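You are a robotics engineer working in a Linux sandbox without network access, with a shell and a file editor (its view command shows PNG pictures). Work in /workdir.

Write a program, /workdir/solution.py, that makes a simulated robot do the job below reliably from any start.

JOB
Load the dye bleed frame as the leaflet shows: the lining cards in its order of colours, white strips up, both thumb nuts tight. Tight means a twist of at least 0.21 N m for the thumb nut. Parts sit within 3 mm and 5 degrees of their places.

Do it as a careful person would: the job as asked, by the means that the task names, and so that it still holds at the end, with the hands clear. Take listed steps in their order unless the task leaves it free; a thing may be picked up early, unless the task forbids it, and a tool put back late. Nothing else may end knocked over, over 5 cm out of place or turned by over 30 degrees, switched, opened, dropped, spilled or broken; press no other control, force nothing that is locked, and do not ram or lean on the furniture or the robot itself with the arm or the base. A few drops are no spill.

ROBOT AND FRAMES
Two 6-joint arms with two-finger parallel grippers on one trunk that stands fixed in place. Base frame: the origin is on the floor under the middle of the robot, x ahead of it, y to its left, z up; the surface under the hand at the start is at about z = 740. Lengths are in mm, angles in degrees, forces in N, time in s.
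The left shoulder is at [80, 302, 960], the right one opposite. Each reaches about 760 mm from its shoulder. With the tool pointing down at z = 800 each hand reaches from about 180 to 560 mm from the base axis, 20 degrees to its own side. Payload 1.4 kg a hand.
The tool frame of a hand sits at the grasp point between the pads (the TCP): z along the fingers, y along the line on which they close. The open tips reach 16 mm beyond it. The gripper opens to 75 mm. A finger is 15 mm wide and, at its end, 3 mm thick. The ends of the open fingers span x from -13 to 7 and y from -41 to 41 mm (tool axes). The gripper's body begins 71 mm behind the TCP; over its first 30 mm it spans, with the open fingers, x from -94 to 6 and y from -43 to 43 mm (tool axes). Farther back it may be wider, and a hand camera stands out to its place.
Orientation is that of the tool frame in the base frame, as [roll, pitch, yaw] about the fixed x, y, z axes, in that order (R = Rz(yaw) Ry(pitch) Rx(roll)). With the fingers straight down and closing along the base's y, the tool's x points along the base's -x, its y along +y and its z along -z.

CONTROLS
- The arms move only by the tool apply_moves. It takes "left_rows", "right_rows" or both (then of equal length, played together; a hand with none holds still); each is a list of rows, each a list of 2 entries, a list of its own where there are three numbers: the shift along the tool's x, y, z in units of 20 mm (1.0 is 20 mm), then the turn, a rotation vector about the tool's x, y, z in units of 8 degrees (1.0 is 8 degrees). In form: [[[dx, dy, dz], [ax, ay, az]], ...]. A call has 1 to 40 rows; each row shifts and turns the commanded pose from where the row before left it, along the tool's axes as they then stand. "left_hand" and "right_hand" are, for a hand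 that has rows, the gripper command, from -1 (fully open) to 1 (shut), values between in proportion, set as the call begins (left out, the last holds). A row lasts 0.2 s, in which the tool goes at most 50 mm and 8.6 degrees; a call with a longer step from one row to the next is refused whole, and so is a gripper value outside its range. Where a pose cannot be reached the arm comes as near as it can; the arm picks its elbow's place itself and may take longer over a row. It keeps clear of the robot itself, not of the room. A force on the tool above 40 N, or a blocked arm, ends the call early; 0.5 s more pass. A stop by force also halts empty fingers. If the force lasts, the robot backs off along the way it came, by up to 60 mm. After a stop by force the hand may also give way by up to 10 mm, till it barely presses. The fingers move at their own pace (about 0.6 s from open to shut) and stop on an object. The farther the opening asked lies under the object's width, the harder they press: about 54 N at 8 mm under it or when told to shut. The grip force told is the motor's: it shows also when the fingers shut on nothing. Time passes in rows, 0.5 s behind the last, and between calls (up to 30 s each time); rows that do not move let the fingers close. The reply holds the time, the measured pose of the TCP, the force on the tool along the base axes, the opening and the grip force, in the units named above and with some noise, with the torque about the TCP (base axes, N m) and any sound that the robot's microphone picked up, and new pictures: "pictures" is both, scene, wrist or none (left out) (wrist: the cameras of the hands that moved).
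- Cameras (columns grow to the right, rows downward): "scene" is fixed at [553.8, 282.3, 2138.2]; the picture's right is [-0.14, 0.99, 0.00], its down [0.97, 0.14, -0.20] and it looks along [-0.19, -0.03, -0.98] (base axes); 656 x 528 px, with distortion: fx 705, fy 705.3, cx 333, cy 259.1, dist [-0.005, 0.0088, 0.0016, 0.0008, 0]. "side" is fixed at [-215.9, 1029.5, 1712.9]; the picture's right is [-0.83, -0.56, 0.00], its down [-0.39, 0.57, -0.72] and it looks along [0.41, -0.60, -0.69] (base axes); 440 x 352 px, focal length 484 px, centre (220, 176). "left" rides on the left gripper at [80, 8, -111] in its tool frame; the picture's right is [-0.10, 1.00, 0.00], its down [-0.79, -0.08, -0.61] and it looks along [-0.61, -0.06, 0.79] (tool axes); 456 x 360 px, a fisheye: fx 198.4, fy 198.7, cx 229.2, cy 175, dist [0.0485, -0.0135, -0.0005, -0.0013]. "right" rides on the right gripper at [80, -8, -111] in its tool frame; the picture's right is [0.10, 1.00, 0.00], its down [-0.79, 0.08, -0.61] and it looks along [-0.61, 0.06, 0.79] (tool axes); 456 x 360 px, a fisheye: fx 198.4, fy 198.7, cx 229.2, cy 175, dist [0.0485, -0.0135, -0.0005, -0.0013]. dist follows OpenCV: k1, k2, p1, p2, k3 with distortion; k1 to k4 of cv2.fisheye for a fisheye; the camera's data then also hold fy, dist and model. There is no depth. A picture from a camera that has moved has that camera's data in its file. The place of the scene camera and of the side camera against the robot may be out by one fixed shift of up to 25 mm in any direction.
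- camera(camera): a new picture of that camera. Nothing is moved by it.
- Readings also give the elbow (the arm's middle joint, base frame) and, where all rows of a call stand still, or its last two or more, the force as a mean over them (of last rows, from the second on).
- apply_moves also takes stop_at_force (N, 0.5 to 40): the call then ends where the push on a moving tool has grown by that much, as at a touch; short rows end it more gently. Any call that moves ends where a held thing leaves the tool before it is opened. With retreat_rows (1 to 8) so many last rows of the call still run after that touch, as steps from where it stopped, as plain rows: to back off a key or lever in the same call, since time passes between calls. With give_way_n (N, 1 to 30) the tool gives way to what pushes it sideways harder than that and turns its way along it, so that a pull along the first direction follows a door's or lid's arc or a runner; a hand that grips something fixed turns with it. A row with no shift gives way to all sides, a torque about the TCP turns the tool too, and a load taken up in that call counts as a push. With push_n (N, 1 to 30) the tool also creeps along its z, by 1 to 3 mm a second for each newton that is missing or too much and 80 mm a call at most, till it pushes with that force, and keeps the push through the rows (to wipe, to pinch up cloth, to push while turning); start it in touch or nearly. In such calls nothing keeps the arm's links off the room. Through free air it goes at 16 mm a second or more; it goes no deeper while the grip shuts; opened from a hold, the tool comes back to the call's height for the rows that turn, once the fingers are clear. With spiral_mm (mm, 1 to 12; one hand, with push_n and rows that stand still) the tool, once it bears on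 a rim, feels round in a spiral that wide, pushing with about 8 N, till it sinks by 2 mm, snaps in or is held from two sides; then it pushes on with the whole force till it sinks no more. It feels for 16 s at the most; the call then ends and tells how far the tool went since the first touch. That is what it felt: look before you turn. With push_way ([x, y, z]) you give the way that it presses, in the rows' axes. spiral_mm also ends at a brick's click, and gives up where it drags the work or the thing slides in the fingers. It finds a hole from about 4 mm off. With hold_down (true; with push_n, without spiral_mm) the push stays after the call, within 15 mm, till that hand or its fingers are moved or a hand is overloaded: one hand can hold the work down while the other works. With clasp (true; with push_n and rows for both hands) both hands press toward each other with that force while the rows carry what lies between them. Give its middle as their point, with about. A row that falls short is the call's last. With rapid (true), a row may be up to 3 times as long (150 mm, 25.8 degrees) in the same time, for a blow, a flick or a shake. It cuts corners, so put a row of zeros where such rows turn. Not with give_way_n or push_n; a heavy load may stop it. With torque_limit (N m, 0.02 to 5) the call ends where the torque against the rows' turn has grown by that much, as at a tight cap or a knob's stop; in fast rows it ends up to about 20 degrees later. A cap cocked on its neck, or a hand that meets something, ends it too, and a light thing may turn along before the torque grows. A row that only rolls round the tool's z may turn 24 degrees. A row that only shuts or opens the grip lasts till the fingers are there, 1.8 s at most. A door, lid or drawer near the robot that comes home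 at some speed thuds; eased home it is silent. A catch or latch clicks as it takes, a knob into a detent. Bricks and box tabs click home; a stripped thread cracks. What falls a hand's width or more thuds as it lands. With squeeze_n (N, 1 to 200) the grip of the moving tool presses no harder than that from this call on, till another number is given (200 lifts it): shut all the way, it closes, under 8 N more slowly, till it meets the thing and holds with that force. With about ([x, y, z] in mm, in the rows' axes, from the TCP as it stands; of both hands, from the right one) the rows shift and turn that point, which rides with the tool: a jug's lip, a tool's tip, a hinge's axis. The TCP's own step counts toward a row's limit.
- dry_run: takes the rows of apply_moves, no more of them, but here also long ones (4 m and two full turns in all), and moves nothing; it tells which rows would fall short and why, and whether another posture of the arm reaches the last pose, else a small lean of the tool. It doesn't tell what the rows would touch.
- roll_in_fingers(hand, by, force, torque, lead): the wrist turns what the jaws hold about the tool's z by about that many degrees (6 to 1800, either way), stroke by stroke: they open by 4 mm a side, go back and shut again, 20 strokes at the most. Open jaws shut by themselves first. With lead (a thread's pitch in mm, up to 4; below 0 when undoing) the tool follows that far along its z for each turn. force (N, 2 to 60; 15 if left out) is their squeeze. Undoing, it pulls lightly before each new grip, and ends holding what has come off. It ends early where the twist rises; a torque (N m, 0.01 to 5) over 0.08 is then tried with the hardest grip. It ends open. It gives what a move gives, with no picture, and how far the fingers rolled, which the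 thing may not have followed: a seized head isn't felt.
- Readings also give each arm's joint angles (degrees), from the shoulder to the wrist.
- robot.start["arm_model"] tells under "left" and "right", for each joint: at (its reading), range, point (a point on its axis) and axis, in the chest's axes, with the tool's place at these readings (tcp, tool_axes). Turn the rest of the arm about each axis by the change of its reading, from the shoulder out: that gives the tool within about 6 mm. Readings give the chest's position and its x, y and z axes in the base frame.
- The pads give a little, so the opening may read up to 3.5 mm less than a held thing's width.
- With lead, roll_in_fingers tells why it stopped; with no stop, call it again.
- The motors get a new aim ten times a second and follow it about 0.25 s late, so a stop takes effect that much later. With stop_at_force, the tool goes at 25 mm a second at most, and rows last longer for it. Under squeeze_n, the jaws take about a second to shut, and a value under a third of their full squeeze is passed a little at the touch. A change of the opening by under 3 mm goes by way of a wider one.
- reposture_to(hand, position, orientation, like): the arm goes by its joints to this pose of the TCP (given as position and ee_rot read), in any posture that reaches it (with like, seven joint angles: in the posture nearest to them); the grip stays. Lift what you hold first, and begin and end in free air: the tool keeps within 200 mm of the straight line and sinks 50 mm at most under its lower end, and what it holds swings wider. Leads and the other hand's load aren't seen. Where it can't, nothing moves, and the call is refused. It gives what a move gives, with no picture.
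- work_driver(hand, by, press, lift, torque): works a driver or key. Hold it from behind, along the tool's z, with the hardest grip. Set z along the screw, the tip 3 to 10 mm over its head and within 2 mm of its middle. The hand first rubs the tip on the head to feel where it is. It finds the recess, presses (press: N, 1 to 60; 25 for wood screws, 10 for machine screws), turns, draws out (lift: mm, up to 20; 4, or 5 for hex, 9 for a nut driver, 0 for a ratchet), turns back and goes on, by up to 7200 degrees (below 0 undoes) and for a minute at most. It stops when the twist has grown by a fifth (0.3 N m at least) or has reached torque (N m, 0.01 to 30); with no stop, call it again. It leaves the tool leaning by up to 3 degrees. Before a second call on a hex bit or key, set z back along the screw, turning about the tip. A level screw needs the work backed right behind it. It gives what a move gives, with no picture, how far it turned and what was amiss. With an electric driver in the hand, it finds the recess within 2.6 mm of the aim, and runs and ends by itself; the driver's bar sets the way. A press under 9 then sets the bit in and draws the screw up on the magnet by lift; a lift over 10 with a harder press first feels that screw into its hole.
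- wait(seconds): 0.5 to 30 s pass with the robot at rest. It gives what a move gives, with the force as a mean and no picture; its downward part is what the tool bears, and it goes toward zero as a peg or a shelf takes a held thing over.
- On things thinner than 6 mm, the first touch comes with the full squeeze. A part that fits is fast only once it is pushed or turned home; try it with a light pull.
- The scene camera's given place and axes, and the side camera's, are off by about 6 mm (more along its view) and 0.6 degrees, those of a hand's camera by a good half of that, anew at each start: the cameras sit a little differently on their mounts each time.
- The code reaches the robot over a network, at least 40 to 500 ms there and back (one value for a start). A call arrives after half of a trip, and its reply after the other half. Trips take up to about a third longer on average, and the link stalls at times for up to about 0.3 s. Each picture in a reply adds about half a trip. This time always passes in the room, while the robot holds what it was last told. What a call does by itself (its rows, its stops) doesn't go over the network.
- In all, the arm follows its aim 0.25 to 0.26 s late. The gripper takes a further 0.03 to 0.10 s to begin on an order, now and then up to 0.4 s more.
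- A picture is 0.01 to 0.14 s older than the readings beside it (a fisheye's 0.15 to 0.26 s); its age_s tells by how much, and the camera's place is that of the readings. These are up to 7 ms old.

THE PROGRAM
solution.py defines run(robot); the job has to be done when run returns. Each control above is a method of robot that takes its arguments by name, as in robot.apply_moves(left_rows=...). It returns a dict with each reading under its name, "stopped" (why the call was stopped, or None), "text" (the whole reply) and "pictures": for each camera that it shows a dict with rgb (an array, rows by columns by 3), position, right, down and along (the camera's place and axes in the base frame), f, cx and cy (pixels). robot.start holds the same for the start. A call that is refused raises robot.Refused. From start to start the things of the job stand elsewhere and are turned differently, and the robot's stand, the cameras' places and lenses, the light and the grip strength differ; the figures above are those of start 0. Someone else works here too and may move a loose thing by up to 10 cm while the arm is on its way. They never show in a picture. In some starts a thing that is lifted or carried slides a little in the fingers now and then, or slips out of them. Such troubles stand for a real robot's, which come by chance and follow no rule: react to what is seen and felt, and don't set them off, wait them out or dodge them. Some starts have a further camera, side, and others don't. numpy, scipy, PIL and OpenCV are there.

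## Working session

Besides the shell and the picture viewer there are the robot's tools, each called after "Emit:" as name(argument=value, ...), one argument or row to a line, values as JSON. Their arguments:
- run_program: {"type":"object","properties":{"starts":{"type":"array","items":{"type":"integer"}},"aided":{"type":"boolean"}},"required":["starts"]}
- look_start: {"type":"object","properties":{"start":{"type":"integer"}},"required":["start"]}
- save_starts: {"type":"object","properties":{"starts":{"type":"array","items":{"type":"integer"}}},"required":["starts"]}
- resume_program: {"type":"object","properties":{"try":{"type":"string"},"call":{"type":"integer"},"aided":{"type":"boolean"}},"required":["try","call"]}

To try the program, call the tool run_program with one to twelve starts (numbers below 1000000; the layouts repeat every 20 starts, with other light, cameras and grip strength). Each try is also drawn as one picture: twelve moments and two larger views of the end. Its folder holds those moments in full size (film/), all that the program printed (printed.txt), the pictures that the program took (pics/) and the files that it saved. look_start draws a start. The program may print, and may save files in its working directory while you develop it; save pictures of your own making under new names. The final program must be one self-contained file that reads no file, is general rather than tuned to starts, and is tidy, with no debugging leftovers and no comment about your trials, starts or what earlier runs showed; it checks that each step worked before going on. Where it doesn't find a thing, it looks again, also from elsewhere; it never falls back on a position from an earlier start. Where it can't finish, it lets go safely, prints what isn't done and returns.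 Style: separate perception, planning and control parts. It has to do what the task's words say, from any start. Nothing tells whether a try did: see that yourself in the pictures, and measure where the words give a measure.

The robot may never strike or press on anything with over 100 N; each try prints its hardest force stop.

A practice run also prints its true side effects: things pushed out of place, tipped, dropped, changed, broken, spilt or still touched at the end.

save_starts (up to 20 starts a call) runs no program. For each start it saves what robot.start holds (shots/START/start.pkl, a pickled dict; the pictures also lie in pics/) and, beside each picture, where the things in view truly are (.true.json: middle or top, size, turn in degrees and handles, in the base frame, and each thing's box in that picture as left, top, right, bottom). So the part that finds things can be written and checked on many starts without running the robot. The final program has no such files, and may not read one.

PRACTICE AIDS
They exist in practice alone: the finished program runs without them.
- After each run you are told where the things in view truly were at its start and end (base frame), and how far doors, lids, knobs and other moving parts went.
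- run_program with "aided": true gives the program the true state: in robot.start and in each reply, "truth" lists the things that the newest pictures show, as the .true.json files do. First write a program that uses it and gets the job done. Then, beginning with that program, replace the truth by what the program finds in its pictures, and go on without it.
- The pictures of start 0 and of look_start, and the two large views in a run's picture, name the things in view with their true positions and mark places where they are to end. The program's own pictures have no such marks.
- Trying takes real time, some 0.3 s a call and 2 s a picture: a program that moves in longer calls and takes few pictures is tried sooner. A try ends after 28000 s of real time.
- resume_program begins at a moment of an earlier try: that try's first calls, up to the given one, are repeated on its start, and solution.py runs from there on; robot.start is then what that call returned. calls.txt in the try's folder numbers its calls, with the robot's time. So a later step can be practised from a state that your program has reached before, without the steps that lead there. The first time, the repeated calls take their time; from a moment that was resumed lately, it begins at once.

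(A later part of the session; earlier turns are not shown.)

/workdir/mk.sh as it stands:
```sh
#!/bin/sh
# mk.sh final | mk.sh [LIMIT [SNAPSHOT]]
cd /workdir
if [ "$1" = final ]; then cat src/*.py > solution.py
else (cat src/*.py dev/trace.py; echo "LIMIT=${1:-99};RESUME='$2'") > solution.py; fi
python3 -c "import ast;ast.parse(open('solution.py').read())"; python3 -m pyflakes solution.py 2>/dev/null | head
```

```bash
cd /workdir && cat src/70_job.py
```

```text
# ======================================================================================
# Control: the job, step by step.
# ======================================================================================

AIM_BIASES = (0.0, 0.0, 0.0, 1.2, -1.2, 2.4, -2.4, 0.0)
CALIBRATION_LOOKS = [(0, 10, 150), (60, 10, 125), (-60, 10, 125), (0, 0, 110), (0, 30, 125)]
TIGHT_TWIST, RISING_TWIST = 0.48, 0.17
MOST_TRIES = 6


class Job:
    def __init__(self, robot):
        self.robot, self.world = robot, World()
        self.arms = [Arm(robot, side) for side in ("left", "right")]
        self.scene, self.scene_error = None, np.eye(4)

    # ---- getting about

    def go(self, arm, joints):
        for other in self.arms:
            if other is not arm:
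                self.park(other)
        self.travel(arm, joints)

    def travel(self, arm, joints):
        arm.follow(plan_route(arm, joints, arm.spheres(), Obstacles(self.world.shapes())))

    def park(self, arm):
        if np.abs(arm.joints - PARKED).max() > 5:
            self.travel(arm, PARKED)
        if not arm.aim_known:
            arm.take_aim()

    def look_at(self, arm, target, yaw, lean, distance):
        joints = viewpoint(arm, target, yaw, lean, distance, Obstacles(self.world.shapes()))
        if joints is None:
            return None
        self.go(arm, joints)
        return arm.look()

    @property
    def builder(self):
        return min(self.arms, key=lambda arm: distance_from(arm, self.world.base.pose))

    # ---- looking round

    def survey(self):
        for arm in self.arms:
            self.park(arm)
        picture = self.robot.camera(camera="scene")["pictures"]["scene"]
        self.scene = View(picture, camera_pose(picture) @ self.scene_error)
        self.world.survey(self.scene)

    def calibrate(self, arm):
        """Finds the arm's errors from several looks at the big things near it."""
        world, calibration, first = self.world, arm.calibration, not any(one.calibration.done for one in self.arms)
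        things = sorted(world.trays, key=lambda tray: distance_from(arm, tray.pose) + 150 * (tray.kind is PIN_TRAY))
        things = [world.base] * (arm is self.builder) + things
        expected = {thing: thing.pose for thing in things if thing is things[0] or distance_from(arm, thing.pose) < 620}
        looks = [(things[0], look) for look in CALIBRATION_LOOKS] + [(thing, (0, 0, 150)) for thing in list(expected)[1:]]
        calibration.sightings, poses = [], {}
        arm.open(FULL_OPENING)
        for thing, (yaw, lean, distance) in looks:
            view = self.look_at(arm, thing.pose[:3, 3] + 15 * UP, yaw, lean, distance + 0.25 * (thing.kind.width - 96))
            if view:
                calibration.see_fingers(view.picture, arm.opening)
                found = world.sight(view, thing, len(calibration.sightings) < 2 or thing not in poses)
                if found:
                    calibration.add(thing, arm.joints, view, found)
                    if abs(wrap(yaw_of(found.pose) - yaw_of(expected[thing]))) > 90:
                        expected[thing] = expected[thing] @ turn(z=180)
                    poses = calibration.refine(expected, 25 if first else 5)
                    for one, pose in poses.items():
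                        world.move(one, pose)
        if len(calibration.sightings) < 4:
            raise Trouble(f"the {arm.side} arm's looks do not agree")
        calibration.done = True
        if first:
            error = camera_error(self.scene, expected, poses)
            self.scene_error = self.scene_error @ error
            self.scene = View(self.scene.picture, self.scene.pose @ error)
            world.survey(self.scene)

    def ready(self, arm):
        if not arm.calibration.done:
            self.calibrate(arm)
        return arm

    def read_order(self):
        arm, pose = self.ready(self.builder), self.world.leaflet.pose
        for lean, distance in ((50, 230), (40, 270), (58, 200)):
            outward = np.degrees(np.arctan2(*(pose[:2, 3] - mirrored(arm.side, shift(*SHOULDER))[:2, 3])[::-1]))
            view = self.look_at(arm, apply(pose, [26, 0, 0]), -outward, lean, distance)
            colours = view and read_leaflet(view, pose)
            if colours:
                return colours
        colours = read_leaflet(self.scene, pose)
        if not colours:
            raise Trouble("the leaflet cannot be read")
        return colours

    def find(self, arm, thing, doubt):
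        """Looks where a loose part lies; tells how much higher it seems than what it rests on."""
        found = self.world.locate(arm.look(), thing, doubt)
        if not found:
            raise Trouble(f"the {thing.kind.name} is not where it was")
        height = height_of(thing.pose) if thing.kind is PIN else self.world.support(thing.kind, found.pose)
        thing.pose = levelled(found.pose, height)
        return height_of(found.pose) - height

    # ---- picking up and putting down

    def close_on(self, arm, thing, grasp, sag):
        tool, rise = grasp.tool(thing, self.world)
        tool = shift(z=sag) @ tool
        arm.glide(shift(z=4) @ tool, 5)
        arm.settle(tool, ORIGIN, LOOSE, 4, tries=5)
        depth = height_of(tool) - 3 * (rise > 0)
        for _ in range(3):
            arm.dip(ORIGIN, depth)
            if rise > 0 or abs(height_of(arm.pose) - depth) < 1.3:
                break
        arm.shut(HANDLING[thing.kind].squeeze)
        if not arm.holds(thing.kind):
            raise Trouble(f"the fingers missed the {thing.kind.name}")

    def pick_up(self, arm, thing, onward):
        kind, world = thing.kind, self.world
        for doubt in (30, 10, 10):
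            _, grasp = plan_grasp(arm, thing, world, onward)
            if not grasp:
                raise Trouble(f"the {kind.name} cannot be gripped")
            planned = grasp.tool(thing, world)[0]
            self.go(arm, raised(arm, arm.calibration.joints(planned), 45))
            if abs(arm.opening - opening_for(kind)) > 1.5:
                arm.open(opening_for(kind))
            sag = self.find(arm, thing, doubt)
            tool = shift(z=sag) @ grasp.tool(thing, world)[0]
            if norm((tool - planned)[:3, 3]) < 12 and joint_margin(arm.calibration.joints(shift(z=18) @ tool)) > 1:
                break
        arm.glide(shift(z=18) @ tool)
        sag = self.find(arm, thing, 5)
        self.close_on(arm, thing, grasp, sag)
        held = inv(arm.pose) @ shift(z=sag) @ thing.pose @ turn(z=grasp.yaw)
        arm.load = Thing(kind, shift(y=-apply(held, (HANDLING[kind].tips + 4) * UP)[1]) @ held)
        world.take(thing)
        arm.rise(34 if kind is PIN else 24, 5)
        arm.watch_load(arm.look(), clear=True)

    def put_down(self, arm, places):
        """Lays the held part at the best of some resting places."""
        kind, held = arm.load.kind, arm.load.pose
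        _, plan = plan_rest(arm, kind, held, places, Obstacles(self.world.shapes()))
        if not plan:
            raise Trouble(f"there is no room for the {kind.name}")
        seat, placement = plan
        self.go(arm, arm.calibration.joints(shift(z=15 + placement.drop) @ seat @ placement.attitude @ inv(held)))
        arm.watch_load(arm.look(), clear=True)
        tool = seat @ placement.attitude @ inv(arm.load.pose)
        arm.glide(shift(z=5) @ tool, 5)
        arm.settle(tool, arm.load.pose[:3, 3], 1.5 * LOOSE, 5, tries=3)
        arm.dip(arm.load.pose[:3, 3], height_of(seat) - 1.5)
        self.world.loose.append(Thing(kind, levelled(arm.load_shape[1], height_of(seat))))
        arm.let_go()
        arm.rise(25)

    def draw_nearer(self, arm, tray, thing):
        """Draws a tray a little toward the arm by one of its rails."""
        world = self.world
        view = self.look_at(arm, tray.pose[:3, 3], 0, 5, 150)
        found = view and world.locate(view, tray, 25)
        if found:
            world.move(tray, levelled(found.pose, 0.0))
            _, plan = plan_drawing(arm, tray, thing, world)
            if plan:
                rail, grasp, draw = plan
                arm.open(opening_for(RAIL))
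                self.go(arm, arm.calibration.joints(shift(z=20) @ grasp.tool(rail, world)[0]))
                found = world.locate(arm.look(), tray, 5) or found
                rail.pose = levelled(found.pose, 0.0) @ inv(tray.pose) @ rail.pose
                self.close_on(arm, rail, grasp, height_of(found.pose))
                start = arm.pose
                world.drawn_trays.append(tray.pose[:2, 3])
                arm.glide(draw @ start, 4, in_touch=True)
                arm.open(opening_for(RAIL))
                world.move(tray, levelled(arm.pose @ inv(start) @ tray.pose, 0.0))
                arm.rise(25)

    def fetch(self, slot):
        """Gets a part for the slot into the building hand, by way of a better place if need be."""
        world, builder = self.world, self.ready(self.builder)
        thing = self.nearest(slot.kind)
        onward = filling_cost(builder, slot, world)
        easiest = min(onward(held) for _, _, held in grips_for(slot.kind, True))
        if plan_grasp(builder, thing, world, onward)[0] > easiest + 3.2:
            nearer = self.ready(min(self.arms, key=lambda arm: distance_from(arm, thing.pose)))
            tray = world.drawable_tray(thing)
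            if tray and plan_grasp(nearer, thing, world)[0] > 3.2:
                self.draw_nearer(nearer, tray, thing)
            if plan_grasp(builder, thing, world, onward)[0] > easiest + 3.5:
                cost, carrier, resting, places = min(
                    (plan_relay(arm, builder, thing, world, onward) for arm in self.arms if arm.calibration.done),
                    key=lambda plan: plan[0])
                if cost < np.inf:
                    self.pick_up(carrier, thing, resting)
                    self.put_down(carrier, places)
                    thing = world.loose[-1]
        self.pick_up(builder, thing, onward)
        return builder

    def nearest(self, kind):
        things = [thing for thing in self.world.loose if thing.kind is kind]
        if not things:
            raise Trouble(f"no {kind.name} is to be seen")
        return min(things, key=lambda thing: distance_from(self.builder, thing.pose))

    # ---- building

    def fill(self, slot):
        arm = self.fetch(slot)
        for bias in AIM_BIASES:
            insertion = self.approach(arm, slot, bias * slot.kind.is_round)
            if insertion.lead_down():
                break
            insertion.withdraw()
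        else:
            raise Trouble(f"the {slot.kind.name} does not go in")
        if slot.kind is NUT:
            self.screw_down(arm, slot, insertion.deck)
        else:
            insertion.release()
        self.check_seat(arm, slot)
        self.world.built.append((slot.kind, slot.seat))

    def approach(self, arm, slot, bias):
        """Brings the held part over its slot, planning anew if the base or the part has moved."""
        world = self.world
        for _ in range(4):
            _, placement = plan_filling(arm, slot, arm.load.pose, world, Obstacles(world.shapes()))
            if not placement:
                break
            insertion = Insertion(world, arm, slot, placement, bias)
            planned = insertion.tool(insertion.clear_height)
            self.go(arm, raised(arm, arm.calibration.joints(planned), 27 if slot.kind is PIN else 12))
            insertion.watch(120, clear=True)
            now = insertion.tool(insertion.clear_height)
            if norm(as_step(inv(planned) @ now)) < 10 and joint_margin(arm.calibration.joints(now)) > 1:
                return insertion
        raise Trouble(f"the {slot.kind.name} cannot be put in as it is held")

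    def check_seat(self, arm, slot):
        view = arm.look()
        deck = self.world.locate_base(view, 5)
        seat = deck @ slot.seat
        found = fit_seated(view, slot.kind, seat, self.world.posts(deck) + [(BASE.solids, deck)] * (slot.kind is PIN))
        miss = as_step(inv(seat) @ found.pose)
        if found.support < 0.4 or np.abs(miss[:3]).max() > 3.5 or norm(miss[3:5]) > 5:
            raise Trouble(f"the {slot.kind.name} does not sit right")

    def screw_down(self, arm, slot, deck):
        """Turns the nut stroke by stroke until it resists twice running at its seat."""
        axis, held = deck @ shift(*slot.seat[:2, 3]), arm.load.pose
        yaw, height = yaw_of(inv(axis) @ arm.load_shape[1]), (inv(axis) @ arm.load_shape[1])[2, 3]
        start, end = plan_stroke(arm, axis @ shift(z=height), held, yaw)
        start, resisted = min(start, max(end + 200, yaw)), 0

        def tool(angle, press=0.0):
            return axis @ shift(z=height - press) @ turn(z=angle) @ inv(held)

        def swing(first, last, press):
            angles = np.linspace(first, last, int(abs(last - first) / 7.5) + 2)[1:]
            arm.follow([arm.calibration.joints(tool(angle, press)) for angle in angles], in_touch=True)

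        for _ in range(60):
            began, twist = yaw, RISING_TWIST * resisted
            while yaw > end and twist < TIGHT_TWIST:
                step = 2.5 if twist >= RISING_TWIST else 10.0 if height < slot.seat[2, 3] + 3.6 else 100.0
                swing(yaw, max(end, yaw - step), 2.0)
                yaw, twist = max(end, yaw - step), arm.twist()
            resisted = (twist >= TIGHT_TWIST) * (1 + (resisted > 0 and began - yaw < 12))
            swing(yaw + 2 * (twist > RISING_TWIST), yaw + 2 * (twist > RISING_TWIST), 0.0)
            arm.load = None
            arm.open(opening_for(NUT))
            if resisted > 1:
                return arm.rise(22)
            held = inv(grip_on(NUT, 180 - tilt_of(held)))
            swing(yaw, start, 0.0)
            yaw, view = start, arm.look()
            found = fit_seated(view, NUT, axis @ shift(z=height - 2), self.world.posts(deck))
            if found.support < 0.4:
                raise Trouble("the thumb nut is not on its stud")
            height = (inv(axis) @ found.pose)[2, 3]
            axis = shift(*(found.pose - axis)[:2, 3]) @ axis
            arm.settle(tool(yaw), held[:3, 3], LOOSE, tries=4)
            arm.shut(HANDLING[NUT].squeeze)
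            if not arm.holds(NUT):
                raise Trouble("the fingers missed the thumb nut")
        raise Trouble("the thumb nut does not get tight")

    # ---- the whole

    def make_safe(self):
        """Puts down what the hands hold and lifts them clear."""
        for arm in self.arms:
            if np.abs(arm.joints - PARKED).max() > 5:
                if arm.load and not arm.holds(arm.load.kind):
                    arm.load = None
                if not arm.load and arm.opening < 60:
                    arm.open(arm.opening + 12)
                arm.rise(max(20.0, STUD_TOP + 30 - height_of(arm.pose)))
                if not arm.aim_known:
                    arm.take_aim()
                if arm.load:
                    self.put_down(arm, resting_places(arm.load.kind, self.world, arm, arm, lambda held: 0.0))

    def persist(self, step):
        """Does a step; after trouble, looks at the whole bench again and tries anew."""
        for attempt in range(MOST_TRIES):
            try:
                if attempt or not self.scene:
                    self.make_safe()
                    self.survey()
                return step()
            except (Trouble, self.robot.Refused) as trouble:
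                print(f"Trouble: {trouble}.")
        raise Trouble("nothing helped")

    def run(self):
        slots = None
        try:
            slots = assembly(self.persist(self.read_order))
            for slot in slots:
                self.persist(functools.partial(self.fill, slot))
            print("The frame is loaded and both thumb nuts are tight.")
        except Trouble:
            left = [slot.kind.name for slot in slots[len(self.world.built):]] if slots else ["every part"]
            print("Not done:", ", ".join(left))
            self.make_safe()
        for arm in self.arms:
            self.park(arm)


def run(robot):
    Job(robot).run()
```

```bash
cd /workdir && cat src/65_insertion.py && cat dev/trace.py
```

```text
# ======================================================================================
# Control: leading a held part down to its seat, under the eye of the hand's camera.
# ======================================================================================

FINE, LOOSE = np.array([0.55, 0.55, 2.0, 1.5, 1.5, 1.0]), np.array([1.0, 1.0, 1.5, 1.5, 1.5, 1.5])
HOVER = 3.0


class Insertion:
    """`deck` is the base's pose as the hand last saw it; heights are those of the part's underside
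    over the base's foot. `bias` shifts the aim along the direction that the camera judges worst."""

    def __init__(self, world, arm, slot, placement, bias):
        self.world, self.arm, self.slot, self.placement = world, arm, slot, placement
        self.deck, self.bias, self.planned_grip = world.base.pose, bias, arm.load.pose
        self.clear_height = slot.gates[0].height + 6

    def tool(self, height):
        part = self.deck @ shift(*self.slot.seat[:2, 3], height) @ self.placement.attitude @ shift(x=self.bias)
        return part @ inv(self.arm.load.pose)

    def part(self):
        """The held part's pose on the base."""
        return inv(self.deck) @ self.arm.load_shape[1]

    def watch(self, doubt=5.0, clear=False):
        arm, view = self.arm, self.arm.look()
        if not arm.holds(self.slot.kind):
            raise Trouble(f"the {self.slot.kind.name} has left the fingers")
        self.deck = self.world.locate_base(view, doubt, [arm.load_shape])
        if self.slot.kind is not PIN:
            arm.watch_load(view, self.world.posts(self.deck), clear)
        elif self.part()[2, 3] > DECK + 1:
            arm.watch_load(view.against([(MOUTHS, self.deck)]), self.world.posts(self.deck), clear)

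    def has_swung(self):
        return norm(as_step(inv(self.planned_grip) @ self.arm.load.pose)[3:]) > 9

    def lead_down(self):
        """Takes the part as far down as the fingers go; tells whether it got there."""
        return all(self.enter(gate) for gate in self.slot.gates) and (self.slot.kind is NUT or self.lower())

    def align(self, height):
        """Holds the part just over a height, so that a dip of the shoulder brings it there."""
        arm, failures = self.arm, 0
        arm.glide(self.tool(height + HOVER + 0.5), 5)
        for _ in range(5):
            self.watch()
            goal, point = self.tool(height), arm.load.pose[:3, 3]
            if failures > 1 or self.has_swung() or within(arm.aiming_miss(goal, point, HOVER)[0] / (1.4 * FINE)):
                break
            failures += not arm.settle(goal, point, FINE, HOVER)

    def enter(self, gate):
        arm = self.arm
        slack = gate.across * np.sin(np.radians(tilt_of(self.placement.attitude)))
        self.align(gate.height + slack)
        if self.has_swung():
            return False
        arm.dip(arm.load.pose[:3, 3], height_of(self.deck) + gate.height + slack - 3.5)
        arm.glide(self.tool(gate.height - slack - 7), 1.5, in_touch=True)
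        self.watch()
        excess = self.excess(gate)
        if self.slot.kind is PIN and excess > -2:
            arm.load.pose = arm.load.pose @ shift(z=-excess)
        return excess < -2 and not self.has_swung()

    def excess(self, gate):
        """How far the highest of the corners that must pass is still above the gate."""
        return apply(self.part(), gate.corners)[:, 2].max() - gate.height

    def lower(self):
        arm, slot = self.arm, self.slot
        height = slot.seat[2, 3] + (-1.0 if slot.kind is PIN else self.placement.drop)
        arm.glide(self.tool(height), 3, in_touch=True)
        for press in (0, 3):
            if self.part()[2, 3] > height + 3:
                arm.dip(arm.load.pose[:3, 3], height_of(self.deck) + height - press)
        self.watch()
        return self.part()[2, 3] < height + 5 and not self.has_swung()

    def withdraw(self):
        self.arm.rise(max(5.0, self.clear_height + 8 - self.part()[2, 3]), 4)

    def release(self):
        clear = self.tool(self.clear_height)
        self.arm.let_go()
        self.arm.glide(clear, 6, in_touch=True)



# ---- development tracing
import time,traceback,pickle,os
np.set_printoptions(precision=2,suppress=True,linewidth=220)
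OUT=open('out.txt','w');CLOCK=[0,0];JOB=[None];NP=[0];LAST=[None]
def say(*a): print('%6.1f #%d'%tuple(CLOCK),*a,file=OUT,flush=True)
def keep(view,items,tag,others=()):
    s=2;im=cv2.resize(view.rgb[:,:,::-1],None,fx=s,fy=s,interpolation=cv2.INTER_CUBIC)
    for solids,pose in items:
        o=visible_outline(view,solids,pose,[x for x in list(items)+list(others) if x[1] is not pose])
        for (u,v) in view.project(apply(pose,o[:,:3])): cv2.circle(im,(int(((u+.5)*s-.5)*4),int(((v+.5)*s-.5)*4)),2,(0,0,255),-1,cv2.LINE_AA,2)
    NP[0]+=1;n='v%03d_%s.jpg'%(NP[0],tag.replace(' ','')[:12]);cv2.imwrite(n,im[:520] if im.shape[0]<800 else im);return n[:4]
def wrapf(owner,name,after=None,before=None):
    f=owner[name] if isinstance(owner,dict) else getattr(owner,name)
    def g(*a,**k):
        if before: before(*a,**k)
        r=f(*a,**k)
        if after: after(r,*a,**k)
        return r
    if isinstance(owner,dict): owner[name]=g
    else: setattr(owner,name,g)
G=globals()
def _read(r,s,reply):
    CLOCK[0]=max(CLOCK[0],reply['t']);CLOCK[1]+=reply is not s.robot.start
    t=reply.get('text','');i=t.find('chest axes');t=t[t.find(']]',i)+2:].strip() if i>=0 else ''
    t=' '.join(l for l in t.split('\n') if 'picture' not in l and l.strip())
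    if t and reply is not s.robot.start: say('  TEXT',t[:200])
    if norm(s.force)>22: say('  FORCE',s.force)
    if CLOCK[0]>2300: raise Stop()
wrapf(Arm,'read',_read)
VIEWS=[]
def _look(r,s): LAST[0]=r;VIEWS.append((CLOCK[1],s.side,r.picture,r.pose,s.calibration.mount,s.opening,s.joints,s.reply.get('truth')))
wrapf(Arm,'look',_look)
FITS=[]
def _fit(tag):
    def after(r,view,kind,pose,*a,**k):
        if view.rgb.shape[0]>400: return
        others=list([x for x in a if isinstance(x,(list,tuple))][0])
        if tag=='held':
            if r[1]: say('    SLID from sup %.2f ev %.0f'%(r[0].support,r[0].evidence))
            r=r[1] or r[0]
        say('   ',tag,kind.name,as_step(inv(pose)@r.pose),'sup %.2f ev %.0f z %.1f'%(r.support,r.evidence,height_of(r.pose)),keep(view,[(kind.solids,r.pose)],tag+kind.name,others))
        FITS.append((NP[0],tag,len(VIEWS)-1,kind.name,pose,r.pose,[(([k_ for k_,v in KINDS.items() if v.solids is s]+['shanks'])[0],p) for s,p in others]))
    return after
KINDS={k.name:k for k in [BASE,PIN,PLATE,TOP_PLATE,WASHER,NUT,TRAY,PIN_TRAY,LEAFLET,RAIL]+list(CARDS.values())}
for n in('fit_level','fit_held','fit_seated'): wrapf(G,n,_fit(n[4:]))
wrapf(World,'sight',lambda r,w,view,thing,rough:say('sight',thing.kind.name,*((as_step(inv(thing.pose)@r.pose),'%.2f'%r.support) if r else ['NONE']),keep(view,[(thing.kind.solids,r.pose if r else thing.pose)],'sight',w.shapes_near(thing))))
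wrapf(Calibration,'solve',lambda r,c,*a:say('  cal',c.side,c.offsets,'misfit %.1f'%r[1].max(),as_step(inv(camera_mount(c.side))@c.mount),len(c.mount_steps)))
wrapf(G,'camera_error',lambda r,*a:say('scene error',as_step(r)))
wrapf(World,'survey',lambda r,w,v:say('survey',[(t.kind.name[:5],)+tuple(int(x) for x in t.pose[:3,3]-[0,0,740]) for t in [w.base]+w.trays+w.loose if t.kind is not PIN],keep(v,w.shapes(),'survey')))
wrapf(G,'read_leaflet',lambda r,v,p:say('leaflet',r,keep(v,[(LEAFLET.solids,p)],'leaflet')))
wrapf(Job,'fill',before=lambda j,s:(say('=== FILL',len(j.world.built),s.kind.name),snapshot(j)))
wrapf(Job,'pick_up',before=lambda j,a,t,o:say('pick',a.side,t.kind.name,t.pose[:3,3]))
wrapf(Job,'put_down',before=lambda j,a,p:say('put down',a.side,len(p)))
wrapf(Job,'draw_nearer',before=lambda j,a,*p:say('draw',a.side))
wrapf(Insertion,'enter',before=lambda c,g:say(' enter',g.height,'tilt %.0f drop %.1f lean %.0f'%(tilt_of(c.placement.attitude),c.placement.drop,180-tilt_of(c.arm.load.pose))),after=lambda r,c,g:say('  passed' if r else '  CAUGHT',g.height,c.slot.kind.name))
wrapf(Insertion,'lower',lambda r,c:r or say('  NOT DOWN'))
def truth_of(c):
    T=c.arm.reply.get('truth') or [];T=T['things'] if isinstance(T,dict) else T
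    b=[t for t in T if t['name']=='frame base']
    if not b: return ''
    b=b[0];yaw=yaw_of(c.deck)+wrap(b['yaw']-yaw_of(c.deck),180);B=lying(*b['centre'][:2],yaw);k=c.slot.kind
    mine=apply(c.part(),[0,0,k.face/2]);t=[(apply(inv(B),t['centre']),t) for t in T if k.name.split()[-1] in t['name'] and (k is TOP_PLATE)==('top' in t['name'])]
    if not t: return 'T none'
    p,t=min(t,key=lambda x:norm(x[0]-mine));return 'T-est %s tilt %s/%.0f'%((p-mine).round(1),t['tilt'],tilt_of(c.part()))+('' if k.is_round else ' dyaw %.1f'%wrap(t['yaw']-yaw-yaw_of(c.part()),180))
wrapf(Insertion,'watch',lambda r,c,*a,**k:say('      at',(c.part()[:3,3]-[*c.slot.seat[:2,3],0]).round(1),truth_of(c)))
def _shut(r,a,q): say('  shut %.1f'%a.opening,'tips',apply(a.pose,fingertips(a.opening))[:,2]-BENCH,a.force)
wrapf(Arm,'shut',_shut)
wrapf(Arm,'settle',lambda r,a,goal,point,tol,hover=0,**k:say('    settle',r,a.aiming_miss(goal,point,hover)[0]))
wrapf(Insertion,'excess',lambda r,c,g:say('  excess %.1f'%r,c.arm.force))
wrapf(Arm,'let_go',before=lambda a:say('  let go at',as_step(inv(JOB[0].world.base.pose)@a.load_shape[1]),a.force))
wrapf(Arm,'twist',lambda r,a:say('      twist %.2f'%r,a.moment,a.force,'yaw %.1f'%yaw_of(a.pose)))
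_Tinit=Trouble.__init__
NT=[0]
def _ti(s,*a):
    _Tinit(s,*a);say('!!! TROUBLE',*a);NT[0]+=1
    if NT[0]>MAXT: raise Stop()
MAXT=3
Trouble.__init__=_ti
def snapshot(j):
    w=j.world;T=lambda t:(t.kind.name,t.pose)
    pickle.dump(dict(call=CLOCK[1],arms=[dict(aim=a.aim,lead_up=a.lead_up,lead_down=a.lead_down,cal={k:v for k,v in a.calibration.__dict__.items() if k!='sightings'}) for a in j.arms],err=j.scene_error,
        outline=w.outline,leaflet=T(w.leaflet),base=T(w.base),trays=[T(t) for t in w.trays],loose=[T(t) for t in w.loose],built=[(k.name,s) for k,s in w.built],sockets=w.full_sockets,drawn=w.drawn_trays),open('snap%02d.pkl'%len(w.built),'wb'))
def restore(j,path):
    d=pickle.load(open(path,'rb'));w=j.world;T=lambda t:Thing(KINDS[t[0]],t[1])
    for a,s in zip(j.arms,d['arms']): a.calibration.__dict__.update(s.pop('cal'));a.__dict__.update(s)
    j.scene_error=d['err'];w.outline=d['outline'];w.leaflet=T(d['leaflet']);w.base=T(d['base']);w.trays=[T(t) for t in d['trays']];w.loose=[T(t) for t in d['loose']];w.built=[(KINDS[k],s) for k,s in d['built']];w.full_sockets=d['sockets'];w.drawn_trays=d['drawn'];CLOCK[1]=d['call']
    j.scene=True;j.read_order=lambda:list(CARDS)
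    full=assembly;n=len(w.built);fill=j.fill;j.fill=lambda s,c=[0]:None if [x.seat.tolist() for x in full(list(CARDS))].index(s.seat.tolist())<n else fill(s)
class Stop(Exception): pass
def run(robot):
    j=Job(robot);JOB[0]=j
    if RESUME: restore(j,RESUME)
    cam=robot.camera
    def _stop(j,s):
        if len(j.world.built)>=LIMIT: raise Stop()
    wrapf(Job,'fill',before=_stop);wrapf(Job,'survey',lambda *a:CLOCK.__setitem__(1,CLOCK[1]+1))
    try: j.run()
    except Stop: pass
    except Exception: say(traceback.format_exc())
    say('END built',len(j.world.built),'cpu %.0f'%time.process_time())
    pickle.dump((VIEWS,FITS),open('views.pkl','wb'))
    print('\n'*1500)
```

```bash
cd /workdir && ./mk.sh
```

```text
(no output)
```

Emit:
run_program(
  starts=[0,10,2,15,11,14,17,18],
  aided=true,
)

```text
start 0: the program ran to its end; ended at 275 s after 150 calls; force stops 0; side effects: none; picture: runs/019_start0/film.png
truly, at the start (base frame, mm): frame base middle [488.0, 318.0, 783.0], turned -13.0 degrees; red lining card middle [415.0, -114.0, 753.0], turned -87.0 degrees; acrylic plate middle [337.0, 470.0, 755.0], turned -69.0 degrees; green lining card middle [309.0, -9.0, 753.0], turned -87.0 degrees; acrylic plate middle [298.0, 573.0, 755.0], turned -69.0 degrees; yellow lining card middle [409.0, -4.0, 753.0], turned -87.0 degrees; acrylic plate middle [431.0, 506.0, 755.0], turned -69.0 degrees; acrylic plate middle [524.0, 541.0, 755.0], turned -69.0 degrees; purple lining card middle [315.0, -119.0, 753.0], turned -87.0 degrees; guide pin middle [322.0, 250.0, 774.0], turned -94.0 degrees; guide pin middle [320.0, 206.0, 774.0], turned -94.0 degrees; guide pin middle [317.0, 162.0, 774.0], turned -94.0 degrees; acrylic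 plate middle [392.0, 609.0, 755.0], turned -69.0 degrees; guide pin middle [314.0, 118.0, 774.0], turned -94.0 degrees; brass washer middle [273.0, 217.0, 753.0], turned -94.0 degrees; brass washer middle [270.0, 157.0, 753.0], turned -94.0 degrees
truly, at the end (base frame, mm): frame base middle [488.0, 318.0, 783.0], turned -13.0 degrees; red lining card middle [415.0, -114.0, 753.0], turned -87.0 degrees; acrylic plate middle [337.0, 470.0, 755.0], turned -69.0 degrees; green lining card middle [309.0, -9.0, 753.0], turned -87.0 degrees; acrylic plate middle [298.0, 573.0, 755.0], turned -69.0 degrees; yellow lining card middle [409.0, -4.0, 753.0], turned -87.0 degrees; acrylic plate middle [431.0, 506.0, 755.0], turned -69.0 degrees; acrylic plate middle [524.0, 541.0, 755.0], turned -69.0 degrees; purple lining card middle [315.0, -119.0, 753.0], turned -87.0 degrees; guide pin middle [453.0, 291.0, 774.0], turned 118.0 degrees; guide pin middle [542.0, 467.0, 745.0], turned -117.0 degrees; guide pin middle [469.0, 359.0, 774.0], turned -44.0 degrees; acrylic plate middle [392.0, 609.0, 755.0], turned -69.0 degrees; guide pin middle [505.0, 278.0, 774.0], turned -29.0 degrees; brass washer middle [273.0, 217.0, 753.0], turned -93.0 degrees; brass washer middle [270.0, 157.0, 753.0], turned -93.0 degrees
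Trouble: the left arm was stopped: stopped in row 1 (left hand): the held thing left the tool; the commanded pose is now the measured one.
Trouble: no pin is to be seen.
Trouble: no pin is to be seen.

start 10: the program ran to its end; ended at 1475 s after 859 calls; force stops 0; side effects: none; picture: runs/019_start10/film.png
truly, at the start (base frame, mm): frame base middle [476.0, 226.0, 783.0], turned -42.0 degrees; red lining card middle [444.0, -92.0, 753.0], turned -88.0 degrees; acrylic plate middle [319.0, 523.0, 755.0], turned -94.0 degrees; green lining card middle [340.0, 14.0, 753.0], turned -88.0 degrees; acrylic plate middle [327.0, 633.0, 755.0], turned -94.0 degrees; yellow lining card middle [440.0, 18.0, 753.0], turned -88.0 degrees; acrylic plate middle [418.0, 516.0, 755.0], turned -94.0 degrees; acrylic plate middle [518.0, 509.0, 755.0], turned -94.0 degrees; purple lining card middle [344.0, -95.0, 753.0], turned -88.0 degrees; guide pin middle [316.0, 276.0, 774.0], turned -90.0 degrees; guide pin middle [316.0, 232.0, 774.0], turned -90.0 degrees; guide pin middle [316.0, 188.0, 774.0], turned -90.0 degrees; acrylic plate middle [426.0, 625.0, 755.0], turned -94.0 degrees; guide pin middle [316.0, 144.0, 774.0], turned -90.0 degrees; brass washer middle [269.0, 239.0, 753.0], turned -90.0 degrees; brass washer middle [269.0, 179.0, 753.0], turned -90.0 degrees
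truly, at the end (base frame, mm): frame base middle [476.0, 226.0, 783.0], turned -43.0 degrees; red lining card middle [476.0, 226.0, 765.0], turned -42.0 degrees; acrylic plate middle [476.0, 227.0, 761.0], turned 138.0 degrees; green lining card middle [476.0, 226.0, 774.0], turned -42.0 degrees; acrylic plate middle [476.0, 227.0, 779.0], turned 137.0 degrees; yellow lining card middle [477.0, 226.0, 783.0], turned -42.0 degrees; acrylic plate middle [476.0, 227.0, 770.0], turned 138.0 degrees; acrylic plate middle [476.0, 226.0, 797.0], turned 137.0 degrees; purple lining card middle [476.0, 226.0, 792.0], turned -43.0 degrees; guide pin middle [433.0, 218.0, 774.0], turned 91.0 degrees; guide pin middle [480.0, 270.0, 774.0], turned -133.0 degrees; guide pin middle [472.0, 182.0, 774.0], turned 16.0 degrees; acrylic plate middle [476.0, 227.0, 788.0], turned 137.0 degrees; guide pin middle [520.0, 234.0, 774.0], turned 92.0 degrees; brass washer middle [445.0, 255.0, 809.0], turned -14.0 degrees; brass washer middle [508.0, 196.0, 809.0], turned 167.0 degrees
Trouble: no thumb nut is to be seen.
Trouble: no thumb nut is to be seen.
Trouble: no thumb nut is to be seen.

start 2: the program ran to its end; ended at 598 s after 361 calls; force stops 0; side effects: none; picture: runs/019_start2/film.png
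truly, at the start (base frame, mm): frame base middle [480.0, 274.0, 783.0], turned 40.0 degrees; red lining card middle [423.0, -126.0, 753.0], turned -86.0 degrees; acrylic plate middle [330.0, 432.0, 755.0], turned -87.0 degrees; green lining card middle [315.0, -23.0, 753.0], turned -86.0 degrees; acrylic plate middle [325.0, 542.0, 755.0], turned -87.0 degrees; yellow lining card middle [415.0, -17.0, 753.0], turned -86.0 degrees; acrylic plate middle [430.0, 437.0, 755.0], turned -87.0 degrees; acrylic plate middle [530.0, 442.0, 755.0], turned -87.0 degrees; purple lining card middle [323.0, -133.0, 753.0], turned -86.0 degrees; guide pin middle [339.0, 300.0, 774.0], turned -88.0 degrees; guide pin middle [341.0, 256.0, 774.0], turned -88.0 degrees; guide pin middle [342.0, 212.0, 774.0], turned -88.0 degrees; acrylic plate middle [425.0, 547.0, 755.0], turned -87.0 degrees; guide pin middle [344.0, 168.0, 774.0], turned -88.0 degrees; brass washer middle [293.0, 262.0, 753.0], turned -88.0 degrees; brass washer middle [295.0, 202.0, 753.0], turned -88.0 degrees
truly, at the end (base frame, mm): frame base middle [480.0, 274.0, 783.0], turned 40.0 degrees; red lining card middle [423.0, -126.0, 753.0], turned -86.0 degrees; acrylic plate middle [330.0, 432.0, 755.0], turned -87.0 degrees; green lining card middle [315.0, -23.0, 753.0], turned -86.0 degrees; acrylic plate middle [325.0, 542.0, 755.0], turned -87.0 degrees; yellow lining card middle [415.0, -17.0, 753.0], turned -86.0 degrees; acrylic plate middle [430.0, 437.0, 755.0], turned -87.0 degrees; acrylic plate middle [530.0, 442.0, 755.0], turned -87.0 degrees; purple lining card middle [323.0, -133.0, 753.0], turned -86.0 degrees; guide pin middle [478.0, 318.0, 774.0], turned -111.0 degrees; guide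 pin middle [523.0, 264.0, 774.0], turned 115.0 degrees; guide pin middle [435.0, 284.0, 774.0], turned -62.0 degrees; acrylic plate middle [425.0, 547.0, 755.0], turned -87.0 degrees; guide pin middle [340.0, 62.0, 745.0], turned -96.0 degrees; brass washer middle [293.0, 262.0, 753.0], turned -88.0 degrees; brass washer middle [295.0, 202.0, 753.0], turned -88.0 degrees
Trouble: the left arm was stopped: stopped in row 1 (left hand): the held thing left the tool; the commanded pose is now the measured one.
Trouble: the pin does not go in.
Trouble: the left arm was stopped: stopped in row 1 (left hand): the held thing left the tool; the commanded pose is now the measured one.

start 15: the program ran to its end; ended at 508 s after 333 calls; force stops 0; side effects: none; picture: runs/019_start15/film.png
truly, at the start (base frame, mm): frame base middle [468.0, 295.0, 783.0], turned 166.0 degrees; red lining card middle [420.0, -75.0, 753.0], turned -86.0 degrees; acrylic plate middle [341.0, 485.0, 755.0], turned -85.0 degrees; green lining card middle [313.0, 28.0, 753.0], turned -86.0 degrees; acrylic plate middle [331.0, 594.0, 755.0], turned -85.0 degrees; yellow lining card middle [413.0, 35.0, 753.0], turned -86.0 degrees; acrylic plate middle [440.0, 493.0, 755.0], turned -85.0 degrees; acrylic plate middle [540.0, 502.0, 755.0], turned -85.0 degrees; purple lining card middle [321.0, -82.0, 753.0], turned -86.0 degrees; guide pin middle [318.0, 316.0, 774.0], turned -87.0 degrees; guide pin middle [320.0, 272.0, 774.0], turned -87.0 degrees; guide pin middle [322.0, 228.0, 774.0], turned -87.0 degrees; acrylic plate middle [431.0, 603.0, 755.0], turned -85.0 degrees; guide pin middle [324.0, 184.0, 774.0], turned -87.0 degrees; brass washer middle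 [273.0, 278.0, 753.0], turned -87.0 degrees; brass washer middle [275.0, 218.0, 753.0], turned -87.0 degrees
truly, at the end (base frame, mm): frame base middle [468.0, 295.0, 783.0], turned 166.0 degrees; red lining card middle [468.0, 294.0, 765.0], turned -14.0 degrees; acrylic plate middle [467.0, 294.0, 761.0], turned 165.0 degrees; green lining card middle [467.0, 294.0, 774.0], turned -15.0 degrees; acrylic plate middle [468.0, 294.0, 770.0], turned 165.0 degrees; yellow lining card middle [413.0, 35.0, 753.0], turned -86.0 degrees; acrylic plate middle [440.0, 493.0, 755.0], turned -85.0 degrees; acrylic plate middle [540.0, 502.0, 755.0], turned -85.0 degrees; purple lining card middle [321.0, -82.0, 753.0], turned -86.0 degrees; guide pin middle [434.0, 267.0, 774.0], turned 121.0 degrees; guide pin middle [451.0, 335.0, 774.0], turned -119.0 degrees; guide pin middle [485.0, 253.0, 774.0], turned 109.0 degrees; acrylic plate middle [431.0, 603.0, 755.0], turned -85.0 degrees; guide pin middle [503.0, 322.0, 774.0], turned 32.0 degrees; brass washer middle [273.0, 278.0, 753.0], turned -87.0 degrees; brass washer middle [275.0, 218.0, 753.0], turned -87.0 degrees
Trouble: the green card does not sit right.
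Trouble: no green card is to be seen.
Trouble: no green card is to be seen.

start 11: the program ran to its end; ended at 2171 s after 1260 calls; force stops 0; side effects: none; picture: runs/019_start11/film.png
truly, at the start (base frame, mm): frame base middle [499.0, 271.0, 783.0], turned -57.0 degrees; red lining card middle [415.0, -101.0, 753.0], turned -74.0 degrees; acrylic plate middle [322.0, 468.0, 755.0], turned -95.0 degrees; green lining card middle [289.0, -22.0, 753.0], turned -74.0 degrees; acrylic plate middle [333.0, 578.0, 755.0], turned -95.0 degrees; yellow lining card middle [385.0, 5.0, 753.0], turned -74.0 degrees; acrylic plate middle [422.0, 459.0, 755.0], turned -95.0 degrees; acrylic plate middle [522.0, 449.0, 755.0], turned -95.0 degrees; purple lining card middle [319.0, -128.0, 753.0], turned -74.0 degrees; guide pin middle [342.0, 316.0, 774.0], turned -90.0 degrees; guide pin middle [342.0, 272.0, 774.0], turned -90.0 degrees; guide pin middle [342.0, 228.0, 774.0], turned -90.0 degrees; acrylic plate middle [433.0, 568.0, 755.0], turned -95.0 degrees; guide pin middle [342.0, 184.0, 774.0], turned -90.0 degrees; brass washer middle [295.0, 280.0, 753.0], turned -90.0 degrees; brass washer middle [295.0, 220.0, 753.0], turned -90.0 degrees
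truly, at the end (base frame, mm): frame base middle [499.0, 271.0, 783.0], turned -58.0 degrees; red lining card middle [500.0, 272.0, 765.0], turned -57.0 degrees; acrylic plate middle [499.0, 272.0, 761.0], turned 123.0 degrees; green lining card middle [501.0, 271.0, 774.0], turned -57.0 degrees; acrylic plate middle [499.0, 272.0, 770.0], turned 121.0 degrees; yellow lining card middle [501.0, 272.0, 783.0], turned -58.0 degrees; acrylic plate middle [500.0, 272.0, 779.0], turned 122.0 degrees; acrylic plate middle [498.0, 271.0, 797.0], turned 122.0 degrees; purple lining card middle [496.0, 270.0, 792.0], turned -57.0 degrees; guide pin middle [454.0, 275.0, 774.0], turned 89.0 degrees; guide pin middle [515.0, 313.0, 774.0], turned -161.0 degrees; guide pin middle [484.0, 229.0, 774.0], turned 77.0 degrees; acrylic plate middle [497.0, 271.0, 788.0], turned 123.0 degrees; guide pin middle [544.0, 267.0, 774.0], turned -71.0 degrees; brass washer middle [477.0, 307.0, 809.0], turned -176.0 degrees; brass washer middle [522.0, 234.0, 809.0], turned 3.0 degrees
The frame is loaded and both thumb nuts are tight.

start 14: the program ran to its end; ended at 555 s after 354 calls; force stops 0; side effects: none; picture: runs/019_start14/film.png
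truly, at the start (base frame, mm): frame base middle [452.0, 313.0, 783.0], turned 100.0 degrees; red lining card middle [417.0, -81.0, 753.0], turned -89.0 degrees; acrylic plate middle [289.0, 525.0, 755.0], turned -99.0 degrees; green lining card middle [314.0, 27.0, 753.0], turned -89.0 degrees; acrylic plate middle [306.0, 634.0, 755.0], turned -99.0 degrees; yellow lining card middle [414.0, 29.0, 753.0], turned -89.0 degrees; acrylic plate middle [388.0, 510.0, 755.0], turned -99.0 degrees; acrylic plate middle [487.0, 494.0, 755.0], turned -99.0 degrees; purple lining card middle [317.0, -83.0, 753.0], turned -89.0 degrees; guide pin middle [341.0, 315.0, 774.0], turned -89.0 degrees; guide pin middle [342.0, 271.0, 774.0], turned -89.0 degrees; guide pin middle [343.0, 227.0, 774.0], turned -89.0 degrees; acrylic plate middle [405.0, 618.0, 755.0], turned -99.0 degrees; guide pin middle [344.0, 183.0, 774.0], turned -89.0 degrees; brass washer middle [295.0, 278.0, 753.0], turned -89.0 degrees; brass washer middle [296.0, 218.0, 753.0], turned -89.0 degrees
truly, at the end (base frame, mm): frame base middle [452.0, 313.0, 783.0], turned 100.0 degrees; red lining card middle [417.0, -81.0, 753.0], turned -89.0 degrees; acrylic plate middle [289.0, 525.0, 755.0], turned -99.0 degrees; green lining card middle [314.0, 27.0, 753.0], turned -89.0 degrees; acrylic plate middle [306.0, 634.0, 755.0], turned -99.0 degrees; yellow lining card middle [414.0, 29.0, 753.0], turned -89.0 degrees; acrylic plate middle [388.0, 510.0, 755.0], turned -99.0 degrees; acrylic plate middle [487.0, 494.0, 755.0], turned -99.0 degrees; purple lining card middle [317.0, -83.0, 753.0], turned -89.0 degrees; guide pin middle [405.0, 437.0, 745.0], turned 49.0 degrees; guide pin middle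 [372.0, 413.0, 745.0], turned 10.0 degrees; guide pin middle [343.0, 227.0, 774.0], turned -89.0 degrees; acrylic plate middle [405.0, 618.0, 755.0], turned -99.0 degrees; guide pin middle [344.0, 183.0, 774.0], turned -89.0 degrees; brass washer middle [295.0, 278.0, 753.0], turned -89.0 degrees; brass washer middle [297.0, 218.0, 753.0], turned -89.0 degrees
Trouble: the pin does not go in.
Trouble: the pin does not go in.
Trouble: the pin is not where it was.

start 17: the program ran to its end; ended at 540 s after 366 calls; force stops 0; side effects: none; picture: runs/019_start17/film.png
truly, at the start (base frame, mm): frame base middle [537.0, 244.0, 783.0], turned -33.0 degrees; red lining card middle [474.0, -82.0, 753.0], turned -81.0 degrees; acrylic plate middle [360.0, 532.0, 755.0], turned -98.0 degrees; green lining card middle [358.0, 11.0, 753.0], turned -81.0 degrees; acrylic plate middle [375.0, 641.0, 755.0], turned -98.0 degrees; yellow lining card middle [457.0, 26.0, 753.0], turned -81.0 degrees; acrylic plate middle [459.0, 519.0, 755.0], turned -98.0 degrees; acrylic plate middle [558.0, 506.0, 755.0], turned -98.0 degrees; purple lining card middle [375.0, -98.0, 753.0], turned -81.0 degrees; guide pin middle [393.0, 300.0, 774.0], turned -87.0 degrees; guide pin middle [395.0, 256.0, 774.0], turned -87.0 degrees; guide pin middle [398.0, 212.0, 774.0], turned -87.0 degrees; acrylic plate middle [474.0, 628.0, 755.0], turned -98.0 degrees; guide pin middle [400.0, 168.0, 774.0], turned -87.0 degrees; brass washer middle [348.0, 261.0, 753.0], turned -87.0 degrees; brass washer middle [351.0, 201.0, 753.0], turned -87.0 degrees
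truly, at the end (base frame, mm): frame base middle [537.0, 244.0, 783.0], turned -33.0 degrees; red lining card middle [536.0, 245.0, 765.0], turned -32.0 degrees; acrylic plate middle [537.0, 245.0, 761.0], turned 148.0 degrees; green lining card middle [535.0, 245.0, 774.0], turned -32.0 degrees; acrylic plate middle [375.0, 641.0, 755.0], turned -98.0 degrees; yellow lining card middle [457.0, 26.0, 753.0], turned -81.0 degrees; acrylic plate middle [536.0, 245.0, 770.0], turned 148.0 degrees; acrylic plate middle [558.0, 506.0, 755.0], turned -98.0 degrees; purple lining card middle [375.0, -98.0, 753.0], turned -81.0 degrees; guide pin middle [495.0, 229.0, 774.0], turned 103.0 degrees; guide pin middle [533.0, 288.0, 774.0], turned -122.0 degrees; guide pin middle [540.0, 200.0, 774.0], turned -47.0 degrees; acrylic plate middle [474.0, 628.0, 755.0], turned -98.0 degrees; guide pin middle [579.0, 259.0, 774.0], turned -77.0 degrees; brass washer middle [348.0, 261.0, 753.0], turned -87.0 degrees; brass washer middle [351.0, 201.0, 753.0], turned -87.0 degrees
Trouble: the green card does not sit right.
Trouble: no green card is to be seen.
Trouble: no green card is to be seen.

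start 18: the program ran to its end; ended at 430 s after 287 calls; force stops 0; side effects: none; picture: runs/019_start18/film.png
truly, at the start (base frame, mm): frame base middle [469.0, -211.0, 783.0], turned -97.0 degrees; red lining card middle [441.0, -621.0, 753.0], turned -80.0 degrees; acrylic plate middle [299.0, -36.0, 755.0], turned -88.0 degrees; green lining card middle [323.0, -530.0, 753.0], turned -80.0 degrees; acrylic plate middle [295.0, 74.0, 755.0], turned -88.0 degrees; yellow lining card middle [422.0, -513.0, 753.0], turned -80.0 degrees; acrylic plate middle [399.0, -33.0, 755.0], turned -88.0 degrees; acrylic plate middle [498.0, -30.0, 755.0], turned -88.0 degrees; purple lining card middle [342.0, -638.0, 753.0], turned -80.0 degrees; guide pin middle [325.0, -225.0, 774.0], turned -95.0 degrees; guide pin middle [321.0, -269.0, 774.0], turned -95.0 degrees; guide pin middle [317.0, -313.0, 774.0], turned -95.0 degrees; acrylic plate middle [395.0, 77.0, 755.0], turned -88.0 degrees; guide pin middle [314.0, -357.0, 774.0], turned -95.0 degrees; brass washer middle [275.0, -257.0, 753.0], turned -95.0 degrees; brass washer middle [270.0, -317.0, 753.0], turned -95.0 degrees
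truly, at the end (base frame, mm): frame base middle [469.0, -210.0, 783.0], turned -97.0 degrees; red lining card middle [441.0, -621.0, 753.0], turned -80.0 degrees; acrylic plate middle [299.0, -36.0, 755.0], turned -88.0 degrees; green lining card middle [323.0, -530.0, 753.0], turned -80.0 degrees; acrylic plate middle [295.0, 74.0, 755.0], turned -88.0 degrees; yellow lining card middle [422.0, -513.0, 753.0], turned -80.0 degrees; acrylic plate middle [399.0, -33.0, 755.0], turned -88.0 degrees; acrylic plate middle [498.0, -30.0, 755.0], turned -88.0 degrees; purple lining card middle [342.0, -638.0, 753.0], turned -80.0 degrees; guide pin middle [431.0, -233.0, 774.0], turned -127.0 degrees; guide pin middle [507.0, -188.0, 774.0], turned -52.0 degrees; guide pin middle [386.0, -444.0, 747.0], turned -27.0 degrees; acrylic plate middle [395.0, 77.0, 755.0], turned -88.0 degrees; guide pin middle [438.0, -180.0, 774.0], turned 143.0 degrees; brass washer middle [275.0, -257.0, 753.0], turned -95.0 degrees; brass washer middle [270.0, -317.0, 753.0], turned -95.0 degrees
Trouble: the pin does not go in.
Trouble: no pin is to be seen.
Trouble: no pin is to be seen.
```

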